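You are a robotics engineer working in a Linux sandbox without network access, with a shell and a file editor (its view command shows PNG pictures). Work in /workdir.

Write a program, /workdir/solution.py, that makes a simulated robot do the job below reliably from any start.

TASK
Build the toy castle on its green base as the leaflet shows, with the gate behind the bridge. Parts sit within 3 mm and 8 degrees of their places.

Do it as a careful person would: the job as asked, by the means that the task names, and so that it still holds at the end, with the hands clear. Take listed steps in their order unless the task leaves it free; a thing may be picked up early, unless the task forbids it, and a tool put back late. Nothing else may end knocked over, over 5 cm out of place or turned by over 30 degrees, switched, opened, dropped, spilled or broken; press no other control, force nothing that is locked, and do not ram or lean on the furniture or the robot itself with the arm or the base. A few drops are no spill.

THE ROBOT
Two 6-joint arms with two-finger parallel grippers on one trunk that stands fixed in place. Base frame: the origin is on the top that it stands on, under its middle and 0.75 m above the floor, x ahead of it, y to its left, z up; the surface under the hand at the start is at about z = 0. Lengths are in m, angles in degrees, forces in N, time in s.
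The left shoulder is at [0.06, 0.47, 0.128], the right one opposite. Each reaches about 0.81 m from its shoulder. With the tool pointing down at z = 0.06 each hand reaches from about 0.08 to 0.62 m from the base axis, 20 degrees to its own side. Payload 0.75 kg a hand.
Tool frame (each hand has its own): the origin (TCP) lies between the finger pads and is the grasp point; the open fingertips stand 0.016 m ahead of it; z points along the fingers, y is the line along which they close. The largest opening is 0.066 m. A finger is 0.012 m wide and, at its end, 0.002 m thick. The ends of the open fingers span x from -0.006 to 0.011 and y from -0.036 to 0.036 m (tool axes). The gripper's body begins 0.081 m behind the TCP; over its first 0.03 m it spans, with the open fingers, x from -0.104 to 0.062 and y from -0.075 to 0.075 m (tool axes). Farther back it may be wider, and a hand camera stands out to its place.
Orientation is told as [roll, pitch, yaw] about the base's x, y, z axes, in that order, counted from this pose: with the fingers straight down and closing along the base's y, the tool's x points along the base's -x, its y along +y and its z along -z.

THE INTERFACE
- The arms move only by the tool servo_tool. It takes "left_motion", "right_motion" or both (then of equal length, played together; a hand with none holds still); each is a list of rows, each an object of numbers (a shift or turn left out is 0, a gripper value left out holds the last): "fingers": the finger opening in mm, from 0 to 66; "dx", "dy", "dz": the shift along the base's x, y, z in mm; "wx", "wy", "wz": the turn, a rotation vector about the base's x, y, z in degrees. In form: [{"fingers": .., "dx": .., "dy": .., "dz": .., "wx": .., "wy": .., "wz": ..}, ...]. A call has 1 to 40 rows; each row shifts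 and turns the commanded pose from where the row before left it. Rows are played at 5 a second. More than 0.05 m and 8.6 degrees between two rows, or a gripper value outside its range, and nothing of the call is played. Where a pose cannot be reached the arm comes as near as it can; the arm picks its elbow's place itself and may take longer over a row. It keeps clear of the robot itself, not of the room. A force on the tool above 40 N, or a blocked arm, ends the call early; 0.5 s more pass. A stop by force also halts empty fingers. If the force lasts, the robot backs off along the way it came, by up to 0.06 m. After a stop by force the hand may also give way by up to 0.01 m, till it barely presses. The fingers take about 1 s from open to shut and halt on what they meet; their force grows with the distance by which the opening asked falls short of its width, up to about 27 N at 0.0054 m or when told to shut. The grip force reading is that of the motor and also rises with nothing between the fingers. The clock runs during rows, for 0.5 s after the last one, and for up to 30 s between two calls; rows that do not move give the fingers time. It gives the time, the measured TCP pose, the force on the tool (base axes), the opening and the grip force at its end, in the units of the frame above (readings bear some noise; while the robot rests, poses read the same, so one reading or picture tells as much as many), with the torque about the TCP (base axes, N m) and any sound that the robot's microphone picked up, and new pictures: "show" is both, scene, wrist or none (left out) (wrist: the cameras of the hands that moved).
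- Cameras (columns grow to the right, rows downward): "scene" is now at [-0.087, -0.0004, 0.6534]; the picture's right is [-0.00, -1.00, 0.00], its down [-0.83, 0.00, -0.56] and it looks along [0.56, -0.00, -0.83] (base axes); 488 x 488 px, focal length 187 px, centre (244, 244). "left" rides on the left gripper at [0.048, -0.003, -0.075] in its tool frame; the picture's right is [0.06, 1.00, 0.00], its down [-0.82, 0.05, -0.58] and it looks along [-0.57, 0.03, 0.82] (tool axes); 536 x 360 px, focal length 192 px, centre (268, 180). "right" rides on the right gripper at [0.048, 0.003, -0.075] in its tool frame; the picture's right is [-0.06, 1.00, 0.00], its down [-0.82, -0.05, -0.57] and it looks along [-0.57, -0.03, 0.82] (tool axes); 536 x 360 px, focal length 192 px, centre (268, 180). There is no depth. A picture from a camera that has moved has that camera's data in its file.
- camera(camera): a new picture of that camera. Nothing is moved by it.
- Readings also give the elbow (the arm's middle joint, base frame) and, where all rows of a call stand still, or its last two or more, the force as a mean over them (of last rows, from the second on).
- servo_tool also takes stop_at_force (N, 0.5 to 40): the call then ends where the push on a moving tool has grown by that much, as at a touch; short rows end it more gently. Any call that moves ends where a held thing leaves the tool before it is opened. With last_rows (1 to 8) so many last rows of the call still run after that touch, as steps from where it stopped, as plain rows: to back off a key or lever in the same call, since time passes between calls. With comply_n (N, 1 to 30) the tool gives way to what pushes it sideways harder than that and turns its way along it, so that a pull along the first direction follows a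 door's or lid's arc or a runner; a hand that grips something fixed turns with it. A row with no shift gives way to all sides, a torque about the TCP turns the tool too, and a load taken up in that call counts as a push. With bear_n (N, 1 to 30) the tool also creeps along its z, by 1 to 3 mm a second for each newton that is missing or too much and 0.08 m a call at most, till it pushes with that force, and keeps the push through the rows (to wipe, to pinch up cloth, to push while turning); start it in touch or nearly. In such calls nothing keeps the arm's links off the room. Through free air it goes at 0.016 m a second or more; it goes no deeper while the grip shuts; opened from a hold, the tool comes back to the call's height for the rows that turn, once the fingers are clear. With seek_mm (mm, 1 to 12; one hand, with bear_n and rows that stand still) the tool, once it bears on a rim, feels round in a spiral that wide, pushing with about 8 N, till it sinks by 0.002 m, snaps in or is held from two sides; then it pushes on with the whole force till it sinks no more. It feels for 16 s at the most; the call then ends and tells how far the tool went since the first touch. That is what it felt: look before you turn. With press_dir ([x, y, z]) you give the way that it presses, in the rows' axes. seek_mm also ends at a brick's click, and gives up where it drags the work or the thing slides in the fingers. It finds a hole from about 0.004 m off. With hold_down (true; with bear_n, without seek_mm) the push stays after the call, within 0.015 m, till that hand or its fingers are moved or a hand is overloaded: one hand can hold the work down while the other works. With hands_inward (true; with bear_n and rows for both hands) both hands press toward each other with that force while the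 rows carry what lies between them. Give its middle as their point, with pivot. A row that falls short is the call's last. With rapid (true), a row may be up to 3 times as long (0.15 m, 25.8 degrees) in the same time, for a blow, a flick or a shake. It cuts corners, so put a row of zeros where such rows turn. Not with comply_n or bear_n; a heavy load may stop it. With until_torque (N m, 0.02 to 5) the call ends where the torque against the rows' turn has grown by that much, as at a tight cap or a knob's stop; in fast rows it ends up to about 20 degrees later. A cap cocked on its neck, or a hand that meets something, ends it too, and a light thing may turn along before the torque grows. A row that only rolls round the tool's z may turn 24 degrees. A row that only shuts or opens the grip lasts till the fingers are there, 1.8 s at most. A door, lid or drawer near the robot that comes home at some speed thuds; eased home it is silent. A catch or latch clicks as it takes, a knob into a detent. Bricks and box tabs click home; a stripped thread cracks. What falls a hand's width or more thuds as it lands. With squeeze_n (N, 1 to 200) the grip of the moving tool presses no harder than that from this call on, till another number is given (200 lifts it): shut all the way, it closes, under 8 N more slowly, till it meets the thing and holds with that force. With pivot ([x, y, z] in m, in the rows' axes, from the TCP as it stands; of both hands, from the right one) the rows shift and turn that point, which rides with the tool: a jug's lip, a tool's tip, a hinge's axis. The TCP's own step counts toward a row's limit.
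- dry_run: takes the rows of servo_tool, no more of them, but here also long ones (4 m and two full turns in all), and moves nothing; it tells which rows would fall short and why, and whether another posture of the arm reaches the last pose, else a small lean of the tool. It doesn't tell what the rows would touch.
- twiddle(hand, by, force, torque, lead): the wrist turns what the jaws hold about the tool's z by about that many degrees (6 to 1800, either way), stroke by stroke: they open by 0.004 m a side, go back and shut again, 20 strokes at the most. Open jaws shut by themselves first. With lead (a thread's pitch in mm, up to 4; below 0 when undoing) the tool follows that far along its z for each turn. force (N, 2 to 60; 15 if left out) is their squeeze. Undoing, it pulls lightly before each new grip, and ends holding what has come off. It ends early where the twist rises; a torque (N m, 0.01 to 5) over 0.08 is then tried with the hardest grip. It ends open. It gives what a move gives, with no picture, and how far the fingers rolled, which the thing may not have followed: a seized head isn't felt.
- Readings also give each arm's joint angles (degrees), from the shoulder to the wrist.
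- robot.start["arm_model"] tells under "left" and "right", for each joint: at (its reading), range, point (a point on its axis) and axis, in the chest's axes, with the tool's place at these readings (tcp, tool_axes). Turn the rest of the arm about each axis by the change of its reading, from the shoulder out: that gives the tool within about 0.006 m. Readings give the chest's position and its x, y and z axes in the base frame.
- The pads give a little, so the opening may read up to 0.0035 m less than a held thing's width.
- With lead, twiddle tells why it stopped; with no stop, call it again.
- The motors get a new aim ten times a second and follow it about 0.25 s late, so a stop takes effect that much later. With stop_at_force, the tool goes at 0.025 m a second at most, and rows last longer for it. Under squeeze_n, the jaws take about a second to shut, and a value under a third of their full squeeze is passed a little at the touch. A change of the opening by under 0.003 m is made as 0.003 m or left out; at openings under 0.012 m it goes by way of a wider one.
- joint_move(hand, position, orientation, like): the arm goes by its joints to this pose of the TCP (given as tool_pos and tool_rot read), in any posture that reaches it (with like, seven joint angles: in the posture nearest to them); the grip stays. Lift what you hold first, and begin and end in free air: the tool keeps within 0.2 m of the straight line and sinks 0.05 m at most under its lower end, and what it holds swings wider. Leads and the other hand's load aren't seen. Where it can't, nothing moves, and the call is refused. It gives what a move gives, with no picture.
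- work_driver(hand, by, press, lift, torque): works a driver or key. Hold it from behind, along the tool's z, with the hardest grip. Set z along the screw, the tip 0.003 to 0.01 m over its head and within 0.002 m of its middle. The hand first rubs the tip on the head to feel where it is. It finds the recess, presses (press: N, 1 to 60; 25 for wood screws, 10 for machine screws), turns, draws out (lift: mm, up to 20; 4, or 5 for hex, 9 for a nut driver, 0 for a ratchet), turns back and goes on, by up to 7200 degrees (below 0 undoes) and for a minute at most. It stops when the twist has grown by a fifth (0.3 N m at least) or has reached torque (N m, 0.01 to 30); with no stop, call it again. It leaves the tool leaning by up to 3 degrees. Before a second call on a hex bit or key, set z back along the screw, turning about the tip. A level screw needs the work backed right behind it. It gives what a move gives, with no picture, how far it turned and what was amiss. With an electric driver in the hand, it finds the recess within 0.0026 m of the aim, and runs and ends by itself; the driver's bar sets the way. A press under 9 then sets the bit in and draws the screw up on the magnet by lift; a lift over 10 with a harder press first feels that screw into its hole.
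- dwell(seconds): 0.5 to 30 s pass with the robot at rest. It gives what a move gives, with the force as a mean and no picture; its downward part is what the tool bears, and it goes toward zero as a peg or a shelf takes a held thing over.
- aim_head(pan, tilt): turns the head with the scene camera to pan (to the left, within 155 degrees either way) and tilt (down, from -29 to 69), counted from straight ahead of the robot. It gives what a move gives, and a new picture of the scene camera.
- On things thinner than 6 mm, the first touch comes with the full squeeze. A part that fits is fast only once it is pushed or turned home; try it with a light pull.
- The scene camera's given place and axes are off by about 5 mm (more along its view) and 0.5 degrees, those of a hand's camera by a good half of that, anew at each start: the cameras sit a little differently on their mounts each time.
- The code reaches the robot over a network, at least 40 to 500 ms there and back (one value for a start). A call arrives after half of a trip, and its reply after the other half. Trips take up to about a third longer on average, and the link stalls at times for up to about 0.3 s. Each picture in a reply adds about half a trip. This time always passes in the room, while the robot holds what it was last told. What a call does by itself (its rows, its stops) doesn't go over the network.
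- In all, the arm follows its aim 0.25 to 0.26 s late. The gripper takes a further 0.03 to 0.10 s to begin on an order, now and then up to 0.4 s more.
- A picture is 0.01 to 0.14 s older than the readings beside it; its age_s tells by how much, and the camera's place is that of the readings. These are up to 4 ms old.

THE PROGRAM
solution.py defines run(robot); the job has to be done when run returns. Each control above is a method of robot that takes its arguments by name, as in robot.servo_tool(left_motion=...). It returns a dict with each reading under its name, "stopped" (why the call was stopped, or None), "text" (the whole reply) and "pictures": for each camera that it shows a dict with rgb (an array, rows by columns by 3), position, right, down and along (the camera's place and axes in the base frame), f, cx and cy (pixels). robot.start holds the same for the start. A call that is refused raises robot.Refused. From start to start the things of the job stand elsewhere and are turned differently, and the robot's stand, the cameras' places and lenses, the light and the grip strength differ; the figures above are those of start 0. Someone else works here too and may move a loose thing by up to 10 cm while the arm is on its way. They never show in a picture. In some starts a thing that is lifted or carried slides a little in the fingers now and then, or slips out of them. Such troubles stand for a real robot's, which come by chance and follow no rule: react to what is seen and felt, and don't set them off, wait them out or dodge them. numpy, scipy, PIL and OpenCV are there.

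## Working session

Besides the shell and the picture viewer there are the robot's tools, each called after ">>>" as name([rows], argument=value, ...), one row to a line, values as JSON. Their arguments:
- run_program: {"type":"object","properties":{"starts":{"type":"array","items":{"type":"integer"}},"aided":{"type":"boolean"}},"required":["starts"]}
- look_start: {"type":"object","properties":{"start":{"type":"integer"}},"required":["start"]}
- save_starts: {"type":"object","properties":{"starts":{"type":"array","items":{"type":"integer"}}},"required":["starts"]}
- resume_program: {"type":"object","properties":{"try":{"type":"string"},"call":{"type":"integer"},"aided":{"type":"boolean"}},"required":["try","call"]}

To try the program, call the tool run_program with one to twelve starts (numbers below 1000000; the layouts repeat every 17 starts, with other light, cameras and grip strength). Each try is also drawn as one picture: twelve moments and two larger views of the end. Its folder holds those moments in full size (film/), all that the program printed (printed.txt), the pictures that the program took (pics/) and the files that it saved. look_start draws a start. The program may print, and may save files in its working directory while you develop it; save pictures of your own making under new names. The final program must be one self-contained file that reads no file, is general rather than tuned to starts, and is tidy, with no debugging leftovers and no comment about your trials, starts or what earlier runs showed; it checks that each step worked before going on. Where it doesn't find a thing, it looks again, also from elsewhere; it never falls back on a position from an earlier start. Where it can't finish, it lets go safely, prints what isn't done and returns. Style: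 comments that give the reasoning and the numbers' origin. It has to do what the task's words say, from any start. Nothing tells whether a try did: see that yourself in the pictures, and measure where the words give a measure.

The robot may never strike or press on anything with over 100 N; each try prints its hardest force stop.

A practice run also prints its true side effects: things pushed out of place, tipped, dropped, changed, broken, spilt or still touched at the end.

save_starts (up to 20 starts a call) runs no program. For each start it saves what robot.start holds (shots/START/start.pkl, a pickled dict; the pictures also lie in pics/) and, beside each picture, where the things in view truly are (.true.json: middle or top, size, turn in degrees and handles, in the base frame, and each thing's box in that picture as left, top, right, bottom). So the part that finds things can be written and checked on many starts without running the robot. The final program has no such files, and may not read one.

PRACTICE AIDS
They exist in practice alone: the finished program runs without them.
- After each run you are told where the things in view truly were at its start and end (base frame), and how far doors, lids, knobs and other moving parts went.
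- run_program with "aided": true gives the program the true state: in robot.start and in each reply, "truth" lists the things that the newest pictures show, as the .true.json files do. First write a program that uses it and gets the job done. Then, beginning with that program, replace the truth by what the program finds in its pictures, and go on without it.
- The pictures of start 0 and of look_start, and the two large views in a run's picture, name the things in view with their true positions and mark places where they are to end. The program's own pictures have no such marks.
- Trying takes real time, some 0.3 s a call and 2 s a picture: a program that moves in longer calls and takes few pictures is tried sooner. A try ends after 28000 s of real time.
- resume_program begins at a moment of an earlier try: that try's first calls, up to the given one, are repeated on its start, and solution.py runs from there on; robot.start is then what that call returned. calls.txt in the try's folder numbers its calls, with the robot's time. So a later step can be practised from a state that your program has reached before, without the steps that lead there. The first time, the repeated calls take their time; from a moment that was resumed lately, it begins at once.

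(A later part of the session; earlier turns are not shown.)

View /workdir/tmp/m0.png

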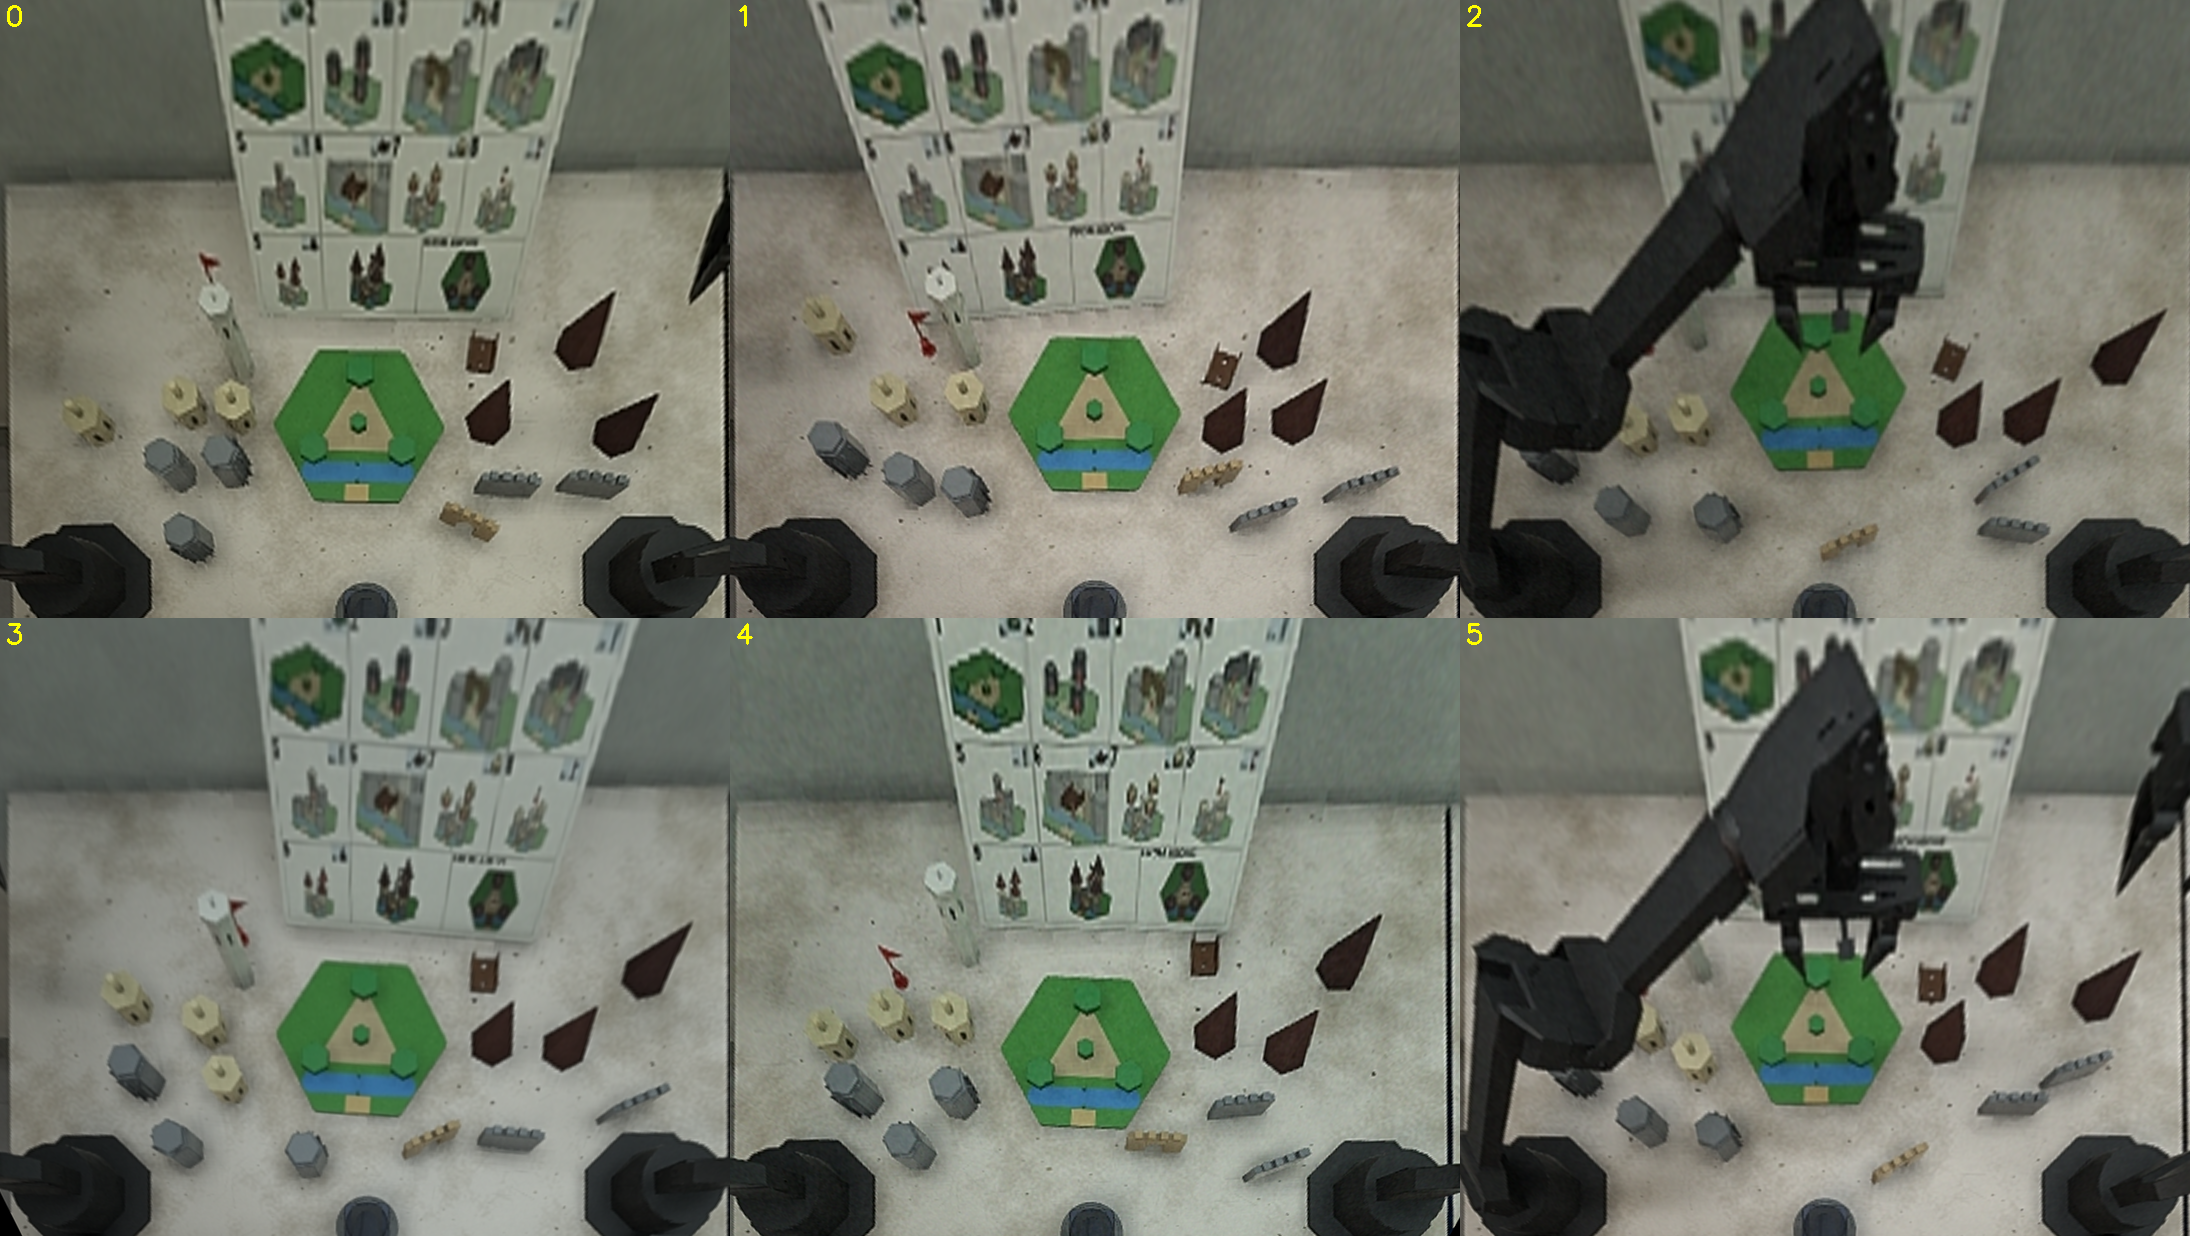

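View /workdir/tmp/m1.png

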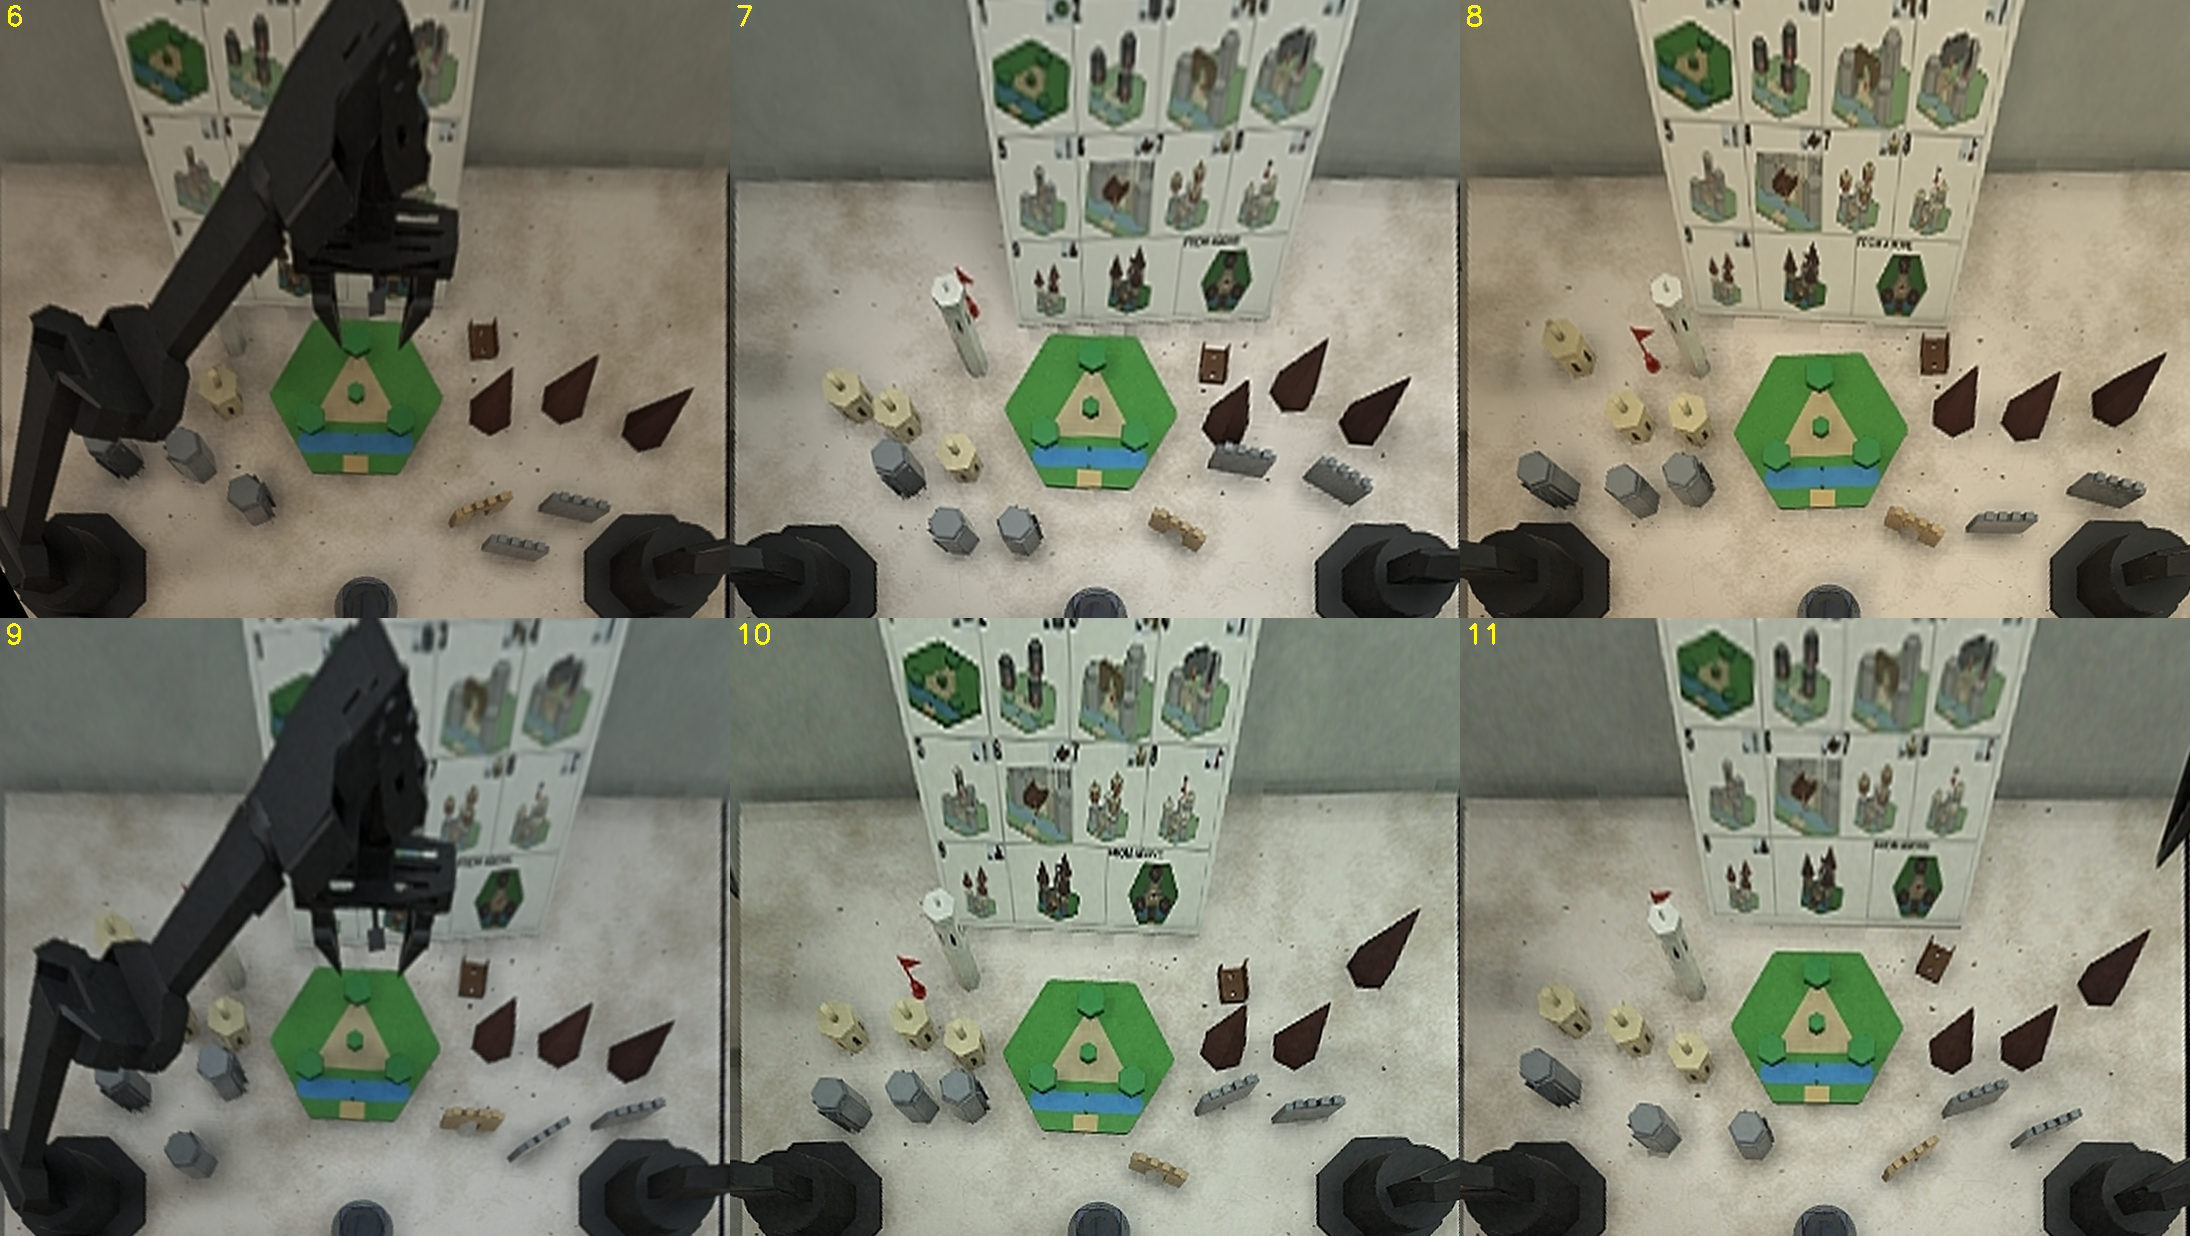

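```bash
cd /workdir; python3 - <<'E'
import pickle
for s in range(17):
    d=pickle.load(open(f'shots/{s}/start.pkl','rb'))
    print(s,d['left_tool_pos'],d['left_tool_rot'],d['right_tool_pos'],d['right_tool_rot'],d['head pan, tilt'],d['chest position'],[d['pictures'][c]['f'] for c in ['scene','left','right']])
E
```

```text
0 [0.3963, 0.47, 0.2459] [0.1, 0.8, 0.1] [0.3145, -0.3902, 0.2514] [-0.4, 0.6, -0.2] [-0.2, 56.1] [-0.0, -0.0001, 0.1281] [187.0, 191.7, 191.7]
1 [0.3961, 0.4695, 0.2722] [0.2, 0.9, -0.1] [0.3265, -0.4887, 0.2785] [-0.1, 0.7, 0.0] [-2.2, 52.8] [0.0002, 0.0, 0.1279] [210.2, 191.7, 191.7]
2 [0.2888, -0.0071, 0.2107] [0.9, 0.4, -0.3] [0.2986, -0.4079, 0.2709] [-0.3, 0.7, 0.0] [0.2, 54.9] [-0.0, 0.0001, 0.128] [201.8, 191.7, 191.7]
3 [0.3952, 0.4695, 0.2032] [0.1, 0.8, 0.0] [0.3478, -0.4457, 0.3161] [-0.2, 0.7, 0.1] [-5.0, 54.9] [-0.0003, 0.0001, 0.1279] [228.0, 191.7, 191.7]
4 [0.3961, 0.4698, 0.2407] [0.1, 0.8, 0.0] [0.3735, -0.4558, 0.2466] [-0.1, 0.7, 0.0] [2.8, 54.7] [0.0, -0.0, 0.128] [227.1, 191.7, 191.7]
5 [0.2884, -0.0075, 0.2103] [0.9, 0.4, -0.2] [0.3144, -0.3264, 0.283] [-0.5, 0.6, 0.2] [-1.2, 51.3] [0.0, -0.0001, 0.1277] [187.7, 191.7, 191.7]
6 [0.2876, -0.0115, 0.2106] [0.9, 0.4, -0.2] [0.3165, -0.4155, 0.3011] [-0.2, 0.4, 0.1] [-3.8, 52.2] [0.0002, -0.0001, 0.128] [230.0, 191.7, 191.7]
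7 [0.3963, 0.4712, 0.2683] [0.0, 0.7, 0.1] [0.3082, -0.4725, 0.2734] [0.1, 0.7, 0.0] [-4.4, 64.1] [-0.0002, 0.0, 0.1281] [190.9, 191.7, 191.7]
8 [0.3952, 0.4706, 0.2029] [0.2, 0.9, -0.1] [0.3259, -0.412, 0.3365] [-0.2, 0.7, 0.0] [-1.6, 65.3] [0.0002, -0.0, 0.128] [219.7, 191.7, 191.7]
9 [0.2884, -0.0112, 0.2106] [0.9, 0.4, -0.2] [0.3437, -0.4635, 0.3359] [-0.2, 0.7, 0.0] [-5.2, 57.3] [-0.0001, -0.0, 0.1281] [210.8, 191.7, 191.7]
10 [0.3952, 0.4704, 0.2033] [0.1, 0.8, -0.2] [0.296, -0.3721, 0.3172] [-0.4, 0.7, 0.0] [2.0, 60.7] [-0.0001, 0.0001, 0.1281] [229.6, 191.7, 191.7]
11 [0.3951, 0.4703, 0.2034] [0.1, 0.8, -0.3] [0.2982, -0.3333, 0.3217] [-0.4, 0.6, 0.1] [-1.0, 59.3] [0.0001, 0.0001, 0.1279] [215.2, 191.7, 191.7]
12 [0.2885, -0.0109, 0.2107] [0.8, 0.4, -0.2] [0.3118, -0.3398, 0.2487] [-0.3, 0.6, 0.1] [-6.8, 65.7] [-0.0, -0.0, 0.128] [213.0, 191.7, 191.7]
13 [0.2885, -0.0004, 0.2106] [0.8, 0.4, -0.3] [0.3616, -0.4265, 0.2777] [-0.2, 0.7, 0.0] [-1.4, 57.5] [0.0001, 0.0001, 0.1278] [226.3, 191.7, 191.7]
14 [0.2879, -0.0061, 0.2103] [1.0, 0.5, -0.3] [0.2996, -0.4579, 0.3382] [-0.1, 0.7, 0.1] [0.4, 63.1] [-0.0, 0.0002, 0.1281] [225.5, 191.7, 191.7]
15 [0.395, 0.4693, 0.2032] [0.1, 0.9, -0.3] [0.289, -0.3028, 0.3337] [-0.5, 0.5, 0.1] [-0.7, 64.5] [0.0001, 0.0, 0.128] [208.7, 191.7, 191.7]
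16 [0.3962, 0.4706, 0.2673] [-0.1, 0.9, 0.0] [0.4107, -0.4274, 0.2729] [-0.3, 0.8, 0.0] [-1.7, 56.4] [0.0, 0.0001, 0.1281] [237.8, 191.7, 191.7]
```

```bash
cd /workdir; mkdir -p dev; cat > dev/xlib.py <<'E'
import numpy as np, pickle, os, time
from scipy.spatial.transform import Rotation as Rot
R0=np.diag([-1.,1,-1])
def rot_of(rpy): return Rot.from_euler('xyz',rpy,degrees=True).as_matrix()@R0
def rv(v): return Rot.from_rotvec(np.radians(v)).as_matrix()
def lg(R): return np.degrees(Rot.from_matrix(R).as_rotvec())
LOG=[]
class X:
    def __init__(s,robot):
        s.r=robot; s.last=robot.start
        s.cmd={h:s.pose(h) for h in('left','right')}
    def pose(s,h): return np.array(s.last[h+'_tool_pos']),rot_of(s.last[h+'_tool_rot'])
    def rec(s,tag,r):
        s.last={**s.last,**r}
        LOG.append((tag,{h:(c[0].copy(),c[1].copy()) for h,c in s.cmd.items()},r))
    def go(s,h,p,R=None,fingers=None,step=0.03,ang=6,hold=2,tag='',**kw):
        p0,Ra=s.cmd[h]; p=np.array(p,float); R=Ra if R is None else R
        w=lg(R@Ra.T); d=p-p0
        n=int(max(1,np.ceil(np.linalg.norm(d)/step),np.ceil(np.linalg.norm(w)/ang)))
        row=dict(zip(['dx','dy','dz','wx','wy','wz'],map(float,[*(d*1000/n),*(w/n)])))
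        if fingers is not None: row['fingers']=fingers
        rows=[row]*n+[{'dx':0.}]*hold
        while rows:
            k=dict(kw)
            if len(rows)>40: k.pop('show',None)
            r=s.r.servo_tool(**{h+'_motion':rows[:40]},**k); rows=rows[40:]
        s.cmd[h]=(p,R); s.rec(tag,r)
        q,Q=s.pose(h)
        print(tag,h,'t',r['time_s'],'cmd',np.round(p*1000,1),'err',np.round((q-p)*1000,1),np.round(lg(Q@R.T),1),'F',r[h+'_ft_force'],'w',r[h+'_grip_width'],r['stopped'])
        return r
    def save(s):
        pickle.dump(LOG,open('log.pkl','wb'))
def down(yaw=0,pitch=0,roll=0):
    # pitch>0 leans the fingers forward (toward the side the camera looks to)
    return rv([0,0,yaw])@rv([0,-pitch,0])@rv([roll,0,0])@R0
E
cat > dev/e1.py <<'E'
def run(robot):
    x=X(robot); x.rec('start',robot.start)
    print(os.getcwd(), os.path.exists('/workdir/dev'), os.cpu_count())
    print([m for m in dir(robot) if not m.startswith('_')])
    try:
        r=x.go('right',[0.33,-0.2,0.28],down(0,0),show='wrist',tag='a')
        print(r['text']); print(r.keys())
        for y in (-0.03,0.08,0.19):
            for (px,pz) in ((0.51,0.22),(0.47,0.13)):
                x.go('right',[px,y,pz] if y<0.1 or pz>0.2 else [0.47,0.11,0.14],down(15,55),show='wrist',tag='leaf')
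        x.go('right',[0.4,0.0,0.25],down(15,55),show='wrist',tag='leaf')
        x.go('right',[0.33,0.0,0.15],down(0,15),show='wrist',tag='base')
        x.go('right',[0.28,0.0,0.07],down(0,15),show='wrist',tag='base')
        x.go('right',[0.22,0.0,0.045],down(0,45),show='wrist',tag='base')
        x.go('right',[0.3,0.0,0.2],down(0,15),tag='up')
        x.go('right',[0.43,-0.213,0.2],down(0,15),tag='up')
        x.go('right',[0.43,-0.213,0.07],down(0,0),show='wrist',tag='bridge')
        x.go('right',[0.43,-0.213,0.2],down(0,0),tag='up')
        x.go('right',[0.21,-0.185,0.2],down(0,30),tag='up')
        x.go('right',[0.21,-0.185,0.09],down(0,40),show='wrist',tag='gate')
        x.go('right',[0.25,-0.3,0.25],down(0,0),tag='up')
        x.go('left',[0.21,0.3,0.25],down(0,0),show='wrist',tag='towers')
        x.go('left',[0.21,0.204,0.11],down(0,0),show='wrist',tag='towers')
        x.go('left',[0.21,0.3,0.11],down(0,0),show='wrist',tag='towers')
        x.go('left',[0.27,0.408,0.11],down(0,0),show='wrist',tag='towers')
        x.go('left',[0.36,0.325,0.11],down(0,0),show='wrist',tag='turret')
        x.go('left',[0.36,0.325,0.19],down(0,0),tag='up')
        x.go('left',[0.45,0.23,0.18],down(0,0),show='wrist',tag='keep')
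    finally:
        x.save()
E
cat dev/xlib.py dev/e1.py > solution.py
```

```text
(no output)
```

>>> run_program(starts=[1], aided=true)

```text
start 1: the program ran to its end; ended at 67 s after 25 calls; force stops 2, the hardest at 46 N; side effects: none; picture: runs/003_start1/film.png
truly, at the start (base frame, m): castle base middle [0.333, 0.0, 0.013], turned -90.0 degrees; grey tower middle [0.194, 0.204, 0.035], turned -106.0 degrees; cream turret middle [0.348, 0.205, 0.035], turned -110.0 degrees; brown roof middle [0.31, -0.217, 0.05], turned -66.0 degrees; grey tower middle [0.215, 0.3, 0.035], turned 36.0 degrees; cream turret middle [0.346, 0.325, 0.035], turned -92.0 degrees; brown roof middle [0.323, -0.332, 0.05], turned -60.0 degrees; grey tower middle [0.26, 0.408, 0.035], turned 176.0 degrees; cream turret middle [0.467, 0.43, 0.035], turned -111.0 degrees; brown roof middle [0.448, -0.309, 0.05], turned -72.0 degrees; beige gate middle [0.218, -0.185, 0.029], turned -76.0 degrees; grey battlement middle [0.157, -0.271, 0.029], turned -72.0 degrees; grey battlement middle [0.205, -0.428, 0.029], turned -74.0 degrees; white keep middle [0.433, 0.207, 0.07], turned -87.0 degrees; red flag middle [0.45, 0.271, 0.035], turned -70.0 degrees; brown bridge middle [0.409, -0.213, 0.009], turned -110.0 degrees
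truly, at the end (base frame, m): castle base middle [0.259, 0.041, 0.013], turned -90.0 degrees; grey tower middle [0.194, 0.204, 0.035], turned -106.0 degrees; cream turret middle [0.348, 0.205, 0.035], turned -110.0 degrees; brown roof middle [0.31, -0.217, 0.05], turned -66.0 degrees; grey tower middle [0.215, 0.3, 0.035], turned 36.0 degrees; cream turret middle [0.346, 0.325, 0.035], turned -92.0 degrees; brown roof middle [0.323, -0.332, 0.05], turned -60.0 degrees; grey tower middle [0.26, 0.408, 0.035], turned 176.0 degrees; cream turret middle [0.467, 0.43, 0.035], turned -111.0 degrees; brown roof middle [0.448, -0.309, 0.05], turned -72.0 degrees; beige gate middle [0.204, -0.179, 0.006], turned -76.0 degrees; grey battlement middle [0.157, -0.271, 0.029], turned -72.0 degrees; grey battlement middle [0.205, -0.428, 0.029], turned -74.0 degrees; white keep middle [0.433, 0.207, 0.07], turned -87.0 degrees; red flag middle [0.45, 0.271, 0.035], turned -70.0 degrees; brown bridge middle [0.409, -0.213, 0.009], turned -110.0 degrees
 -81. ] [-1.  -0.2 -0.2] F [-2.6, -4.3, 1.3] w 0.066 None
leaf right t 18.3 cmd [470. 110. 140.] err [-34.4 -89.4 -90.8] [-1.8  0.5  0. ] F [3.0, 7.8, -3.9] w 0.066 None
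leaf right t 21.1 cmd [400.   0. 250.] err [-31.  -85.2 -80.6] [-1.   0.2 -0.1] F [2.7, 4.3, -2.2] w 0.066 None
base right t 24.4 cmd [330.   0. 150.] err [-35.5 -90.9 -73.9] [-0.4 -0.3  0.2] F [-2.6, -5.3, -0.7] w 0.066 None
base right t 26.6 cmd [280.   0.  70.] err [-16.2 -88.6 -41.6] [ 1.8 -1.9 -1.9] F [-0.9, -2.9, 1.5] w 0.0658 stopped in row 6 (right hand): the force on the tool passed its limit at 46 N (the readings are from after the stop); the commanded pose is now the measured one
base right t 29.0 cmd [220.   0.  45.] err [  3.4 -78.6  -9. ] [4.2 1.8 0.9] F [-1.4, -1.9, 3.7] w 0.0626 stopped in row 7 (right hand): the force on the tool passed its limit at 40 N (the readings are from after the stop); the commanded pose is now the measured one
up right t 31.8 cmd [300.   0. 200.] err [  2.1 -76.3  -8.5] [ 4.2  2.3 -1.1] F [-2.3, -5.5, -2.1] w 0.0628 None
up right t 34.9 cmd [ 430. -213.  200.] err [  2.1 -75.8 -14.2] [ 4.1  3.6 -1.4] F [2.6, 1.0, -0.4] w 0.0628 None
bridge right t 37.2 cmd [ 430. -213.   70.] err [  0.9 -75.5  -2.8] [ 4.1  2.1 -2.4] F [0.1, -0.2, 2.5] w 0.0628 None
up right t 39.9 cmd [ 430. -213.  200.] err [  0.7 -76.4 -18.2] [ 3.3  4.1 -2.1] F [0.7, -0.5, -3.5] w 0.0628 None
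up right t 42.9 cmd [ 210. -185.  200.] err [  3.6 -73.8  -6.3] [4.5 2.4 0.2] F [1.9, 3.9, 2.0] w 0.0628 None
gate right t 45.0 cmd [ 210. -185.   90.] err [  4.8 -76.5  -2.5] [4.8 2.3 0.5] F [0.0, 0.5, 3.4] w 0.0628 None
up right t 48.1 cmd [ 250. -300.  250.] err [ -0.4 -76.3  -8.6] [ 3.9  2.4 -2.5] F [-2.2, -1.0, -3.3] w 0.0628 None
towers left t 51.3 cmd [210. 300. 250.] err [-0.2 -1.4  1.3] [ 0.8 -0.3 -0.2] F [3.1, -2.1, 2.9] w 0.066 None
towers left t 54.1 cmd [210. 204. 110.] err [-2.   0.4  3.7] [ 0.3 -0.9 -0.1] F [0.0, -0.5, 2.7] w 0.066 None
towers left t 56.7 cmd [210. 300. 110.] err [-0.9 -0.3 -0.2] [ 0.6 -0.6 -0.1] F [2.1, -3.7, -0.9] w 0.066 None
towers left t 59.2 cmd [270. 408. 110.] err [-5.9  1.3  0.4] [ 0.5 -0.4 -0.2] F [-3.8, 0.7, -0.8] w 0.066 None
turret left t 61.9 cmd [360. 325. 110.] err [-3.4  2.1 -1.6] [ 0.5 -0.4 -0.2] F [-3.8, 1.9, -1.4] w 0.066 None
up left t 64.1 cmd [360. 325. 190.] err [-0.7  0.4 -5.8] [ 1.   0.6 -0.1] F [-0.6, 1.0, -3.5] w 0.066 None
keep left t 66.5 cmd [450. 230. 180.] err [-1.9  0.6 -1.1] [ 0.7 -0.3 -0.2] F [-5.4, 4.1, -1.9] w 0.066 None
```

```bash
cd /workdir; ls runs/003_start1 runs/003_start1/pics; head -c 4500 runs/003_start1/printed.txt; cat runs/003_start1/calls.txt | cut -c1-300 | head -12
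```

```text
runs/003_start1:
calls.txt
film
film.png
log.pkl
pics
printed.txt
solution.py

runs/003_start1/pics:
000_left.json
000_left.png
000_right.json
000_right.png
000_scene.json
000_scene.png
001_right.json
001_right.png
002_right.json
002_right.png
004_right.json
004_right.png
005_right.json
005_right.png
006_right.json
006_right.png
008_right.json
008_right.png
009_right.json
009_right.png
010_right.json
010_right.png
012_right.json
012_right.png
013_right.json
013_right.png
015_right.json
015_right.png
019_right.json
019_right.png
024_right.json
024_right.png
027_left.json
027_left.png
028_left.json
028_left.png
030_left.json
030_left.png
031_left.json
031_left.png
033_left.json
033_left.png
035_left.json
035_left.png
/workdir/runs/003_start1 True 2
['Refused', 'start']
a right t 3.3 cmd [ 330. -200.  280.] err [-0.1 -1.1 -2.6] [-0.7  0.2  0.2] F [-4.3, -4.0, -3.3] w 0.066 None
time_s: 3.3
left_tool_pos: [0.3963, 0.4694, 0.272]
left_tool_rot: [0.2, 0.9, -0.1]
left_ft_force: [1.4, -0.4, 1.0]
left_mean force: [1.12, 0.16, 0.88]
left_wrist_torque: [0.02, 0.08, 0.04]
left_grip_width: 0.066
left_gripper_force: 0.1
left_joint angles: [0.2, -3.3, 0.0, 85.5, -0.2, 98.7, 0.0]
left_elbow: [0.102, 0.47, 0.431]
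right_tool_pos: [0.3299, -0.2011, 0.2774]
right_tool_rot: [-0.7, 0.2, 0.2]
right_ft_force: [-4.3, -4.0, -3.3]
right_mean force: [-3.37, -3.64, -3.36]
right_wrist_torque: [0.11, -0.08, 0.04]
right_grip_width: 0.066
right_gripper_force: 0.0
right_joint angles: [45.1, 5.6, 0.0, 73.6, -0.3, 101.5, 44.8]
right_elbow: [0.123, -0.407, 0.421]
right joints allow a turn about the tool's z of: [130.0, -220.0]
chest position: [0.0002, 0.0, 0.1279]
chest axes: [[1.0, 0.0, 0.0], [0.0, 1.0, 0.0], [0.0, 0.0, 1.0]]
head pan, tilt: [-2.2, 52.8]
dict_keys(['stopped', 'text', 'time_s', 'left_tool_pos', 'left_tool_rot', 'left_ft_force', 'left_mean force', 'left_wrist_torque', 'left_grip_width', 'left_gripper_force', 'left_joint angles', 'left_elbow', 'right_tool_pos', 'right_tool_rot', 'right_ft_force', 'right_mean force', 'right_wrist_torque', 'right_grip_width', 'right_gripper_force', 'right_joint angles', 'right_elbow', "right joints allow a turn about the tool's z of", 'chest position', 'chest axes', 'head pan, tilt', 'truth', 'pictures'])
leaf right t 6.9 cmd [510. -30. 220.] err [ -0.2  -1.2 -10.1] [-0.9  0.6 -0.6] F [-4.0, -5.6, -0.1] w 0.066 None
leaf right t 9.2 cmd [470. -30. 130.] err [ 0.3 -0.6 -5. ] [-0.7 -0.1 -0.4] F [0.4, 0.3, 1.4] w 0.066 None
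leaf right t 11.5 cmd [510.  80. 220.] err [ -2.7 -12.3 -18.7] [-0.9 -0.1 -0.2] F [-2.4, -5.4, -0.2] w 0.066 None
leaf right t 13.9 cmd [470.  80. 130.] err [ -5.  -13.6 -36.2] [-2.2  0.6 -0.4] F [5.7, 10.1, -1.1] w 0.066 None
leaf right t 15.7 cmd [510. 190. 220.] err [-33.2 -87.1 -81. ] [-1.  -0.2 -0.2] F [-2.6, -4.3, 1.3] w 0.066 None
leaf right t 18.3 cmd [470. 110. 140.] err [-34.4 -89.4 -90.8] [-1.8  0.5  0. ] F [3.0, 7.8, -3.9] w 0.066 None
leaf right t 21.1 cmd [400.   0. 250.] err [-31.  -85.2 -80.6] [-1.   0.2 -0.1] F [2.7, 4.3, -2.2] w 0.066 None
base right t 24.4 cmd [330.   0. 150.] err [-35.5 -90.9 -73.9] [-0.4 -0.3  0.2] F [-2.6, -5.3, -0.7] w 0.066 None
base right t 26.6 cmd [280.   0.  70.] err [-16.2 -88.6 -41.6] [ 1.8 -1.9 -1.9] F [-0.9, -2.9, 1.5] w 0.0658 stopped in row 6 (right hand): the force on the tool passed its limit at 46 N (the readings are from after the stop); the commanded pose is now the measured one
base right t 29.0 cmd [220.   0.  45.] err [  3.4 -78.6  -9. ] [4.2 1.8 0.9] F [-1.4, -1.9, 3.7] w 0.0626 stopped in row 7 (right hand): the force on the tool passed its limit at 40 N (the readings are from after the stop); the commanded pose is now the measured one
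up right t 31.8 cmd [300.   0. 200.] err [  2.1 -76.3  -8.5] [ 4.2  2.3 -1.1] F [-2.3, -5.5, -2.1] w 0.0628 None
up right t 34.9 cmd [ 430. -213.  200.] err [  2.1 -75.8 -14.2] [ 4.1  3.6 -1.4] F [2.6, 1.0, -0.4] w 0.0628 None
bridge right t 37.2 cmd [ 430. -213.   70.] err [  0.9 -75.5  -2.8] [ 4.1  2.1 -2.4] F [0.1, -0.2, 2.5] w 0.0628 None
up right t 39.9 cmd [ 430. -213.  200.] err [  0.7 -76.4 -18.2] [ 3.3  4.1 -2.1] F [0.7, -0.5, -3.5] w 0.0628 None
up right t 42.9 cmd [ 210. -185.  200.] err [  3.6 -73.8  -6.3] [4.5 2.4 0.2] F [1.9, 3.9, 2.0] w 0.0628 None
gate right t 45.0 cmd [ 210. -185.   90.] err [  4.8 -76.5  -2.5] [4.8 2.3 0.5] F [0.0, 0.5, 3.4] w 0.0628 None
up right t 48.1 cmd [ 250. -300.  250.] err [ -0.4 -76.3  -8.6] [ 3.9  2.4 -2.5] F [-2.2, -1.0, -3.3] w 0.0628 None
towers left t 51.3 cmd [210. 300. 250.] err [-0.2 -1.4  1.3] [ 0.8 -0.3 -0.2] F [3.1, -2.1, 2.9] w 0.066 None
towers left t 54.1 cmd [210. 204. 110.] err [-2.   0.4  3.7] [ 0.3 -0.9 -0.1] F [0.0, -0.5, 2.7] w 0.066 None
towers left t 56.7 cmd [210. 300. 110.] err [-0.9 -0.3 -0.2] [ 0.6 -0.6 -0.1] F [2.1, -3.7, -0.9] w 0.066 None
towers left t 59.2 cmd [270. 408. 110.] err [-5.9  1.3  0.4] [ 0.5 -0.4 -0.2] F [-3.8, 0.7, -0.8] w 0.066 None
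turret left t 61.9 cmd [360. 325. 110.] err [-3.4  2.1 -1.6] [ 0.5 -0.4 -0.2] F [-3.8, 1.9, -1.4] w 0.066 None
up left t 64.1 cmd [360. 325. 190.] err [-0.7  0.4 -5.8] [ 1.   0.6 -0.1] F [-0.6, 1.0, -3.5] w 0.066 None
keep left t 66.5 cmd [450. 230. 180.] err [-1.9  0.6 -1.1] [ 0.7 -0.3 -0.2] F1 3.3 s servo_tool
2 6.9 s servo_tool
3 9.2 s servo_tool
4 11.5 s servo_tool
5 13.9 s servo_tool
6 15.7 s servo_tool
7 18.3 s servo_tool
8 21.1 s servo_tool
9 24.4 s servo_tool
10 26.6 s servo_tool
11 29.0 s servo_tool
12 31.8 s servo_tool
```

```bash
cd /workdir; cat > show.py <<'E'
import sys,cv2,numpy as np
# show.py out scale cols files... (wrist pictures are turned upright)
out,sc,cols=sys.argv[1],float(sys.argv[2]),int(sys.argv[3])
ims=[]
for f in sys.argv[4:]:
    crop=None
    if '@' in f: f,c=f.split('@'); crop=list(map(int,c.split(',')))
    im=cv2.imread(f)
    if im.shape[0]==360: im=im[::-1,::-1]
    if crop: im=im[crop[1]:crop[3],crop[0]:crop[2]]
    im=cv2.resize(im,None,fx=sc,fy=sc,interpolation=cv2.INTER_CUBIC)
    cv2.putText(im,f.split('/')[-1][:-4],(3,14),0,0.5,(0,255,255),1)
    ims.append(im)
H=max(i.shape[0] for i in ims);W=max(i.shape[1] for i in ims)
ims=[cv2.copyMakeBorder(i,0,H-i.shape[0],0,W-i.shape[1],0) for i in ims]
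while len(ims)%cols: ims.append(ims[0]*0)
cv2.imwrite(out,np.vstack([np.hstack(ims[i:i+cols]) for i in range(0,len(ims),cols)]))
E
P=runs/003_start1/pics; python3 show.py tmp/a.png 1.8 2 $P/002_right.png $P/004_right.png $P/005_right.png $P/006_right.png
```

```text
(no output)
```

View /workdir/tmp/a.png

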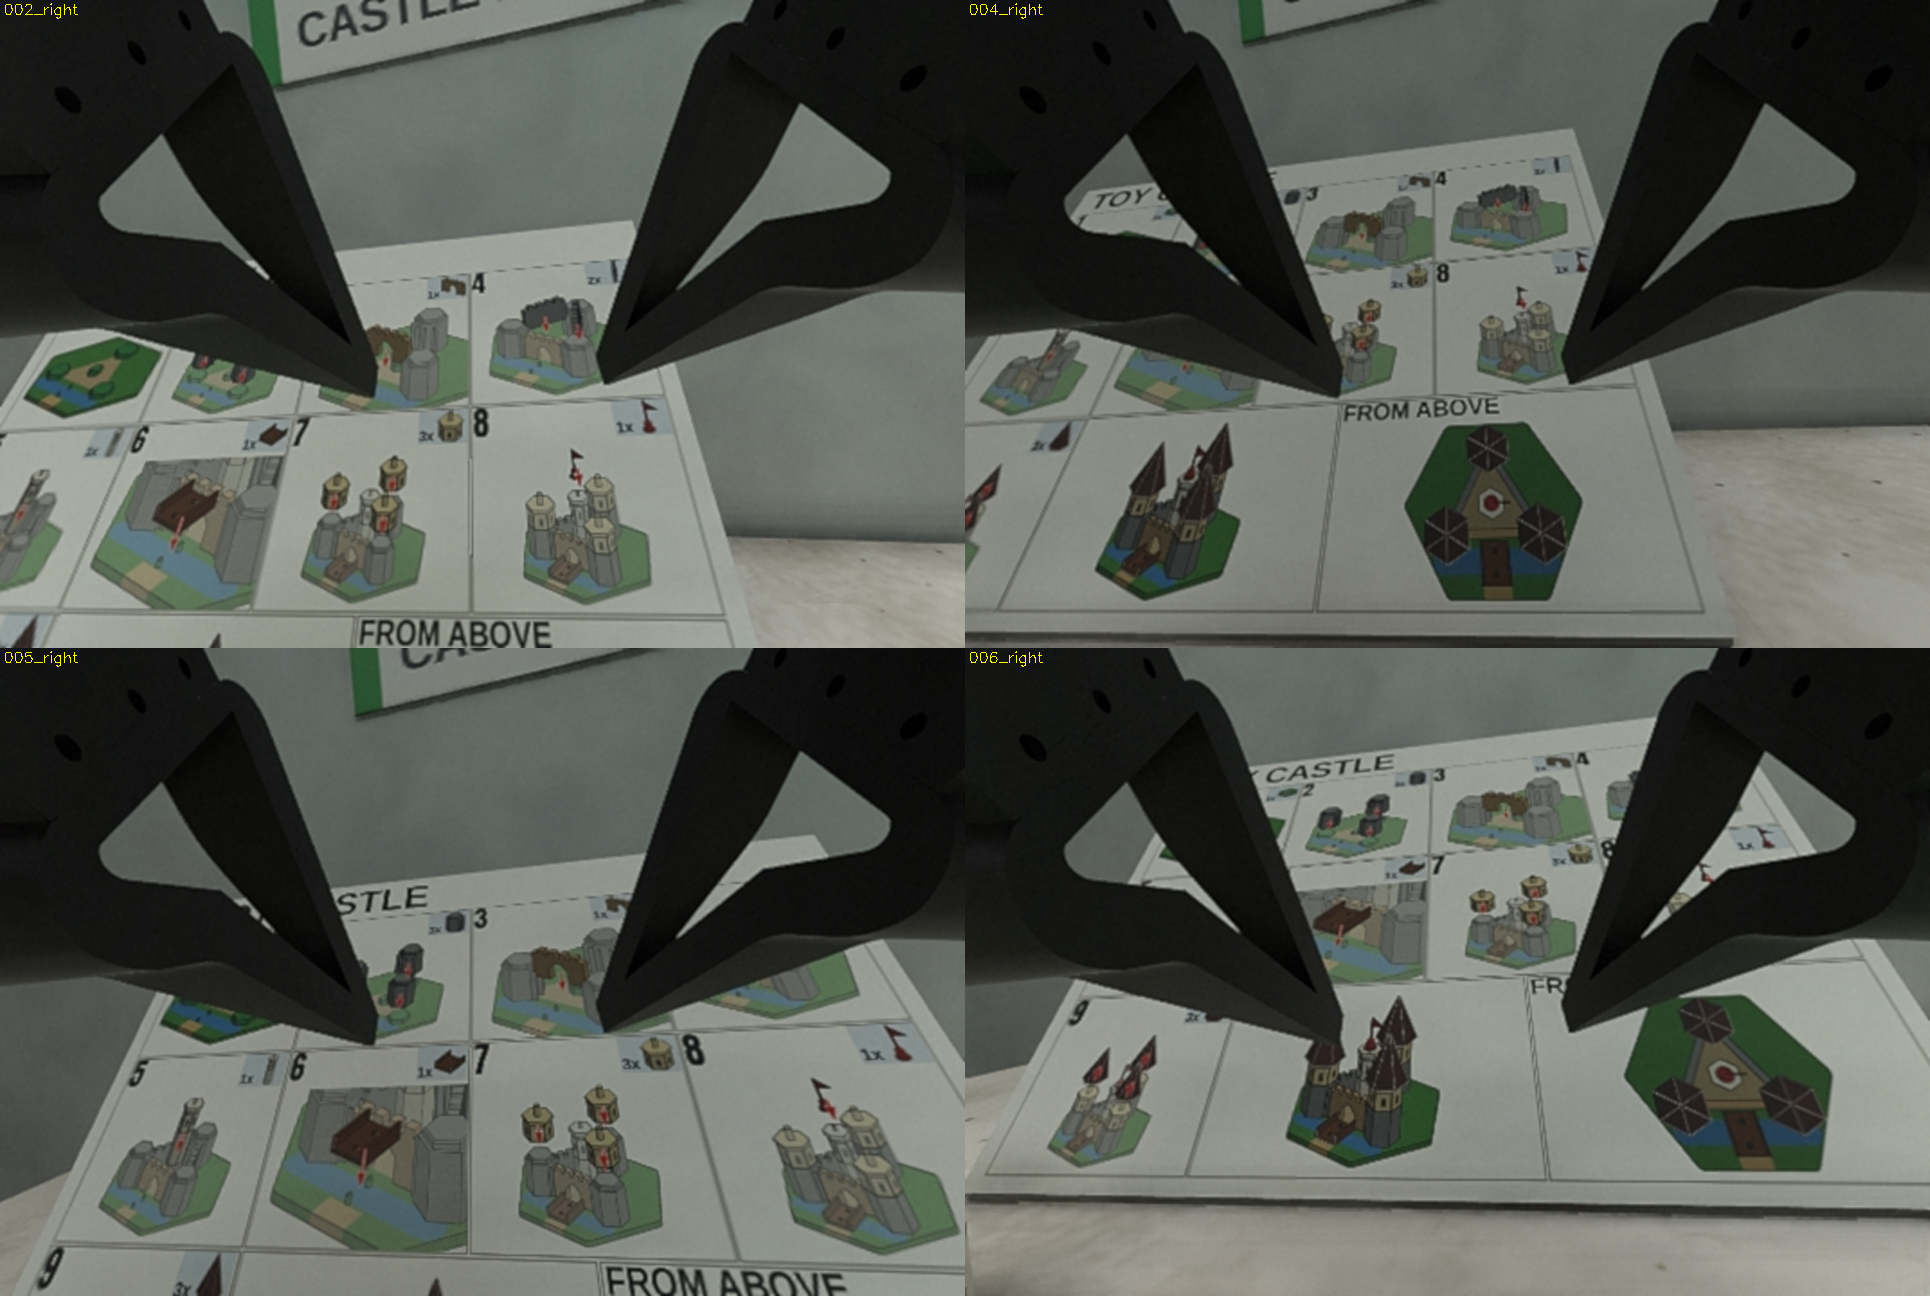

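```bash
cd /workdir; P=runs/003_start1/pics; python3 show.py tmp/a.png 1.8 2 $P/028_left.png $P/030_left.png $P/031_left.png $P/033_left.png $P/035_left.png $P/012_right.png
```

```text
(no output)
```

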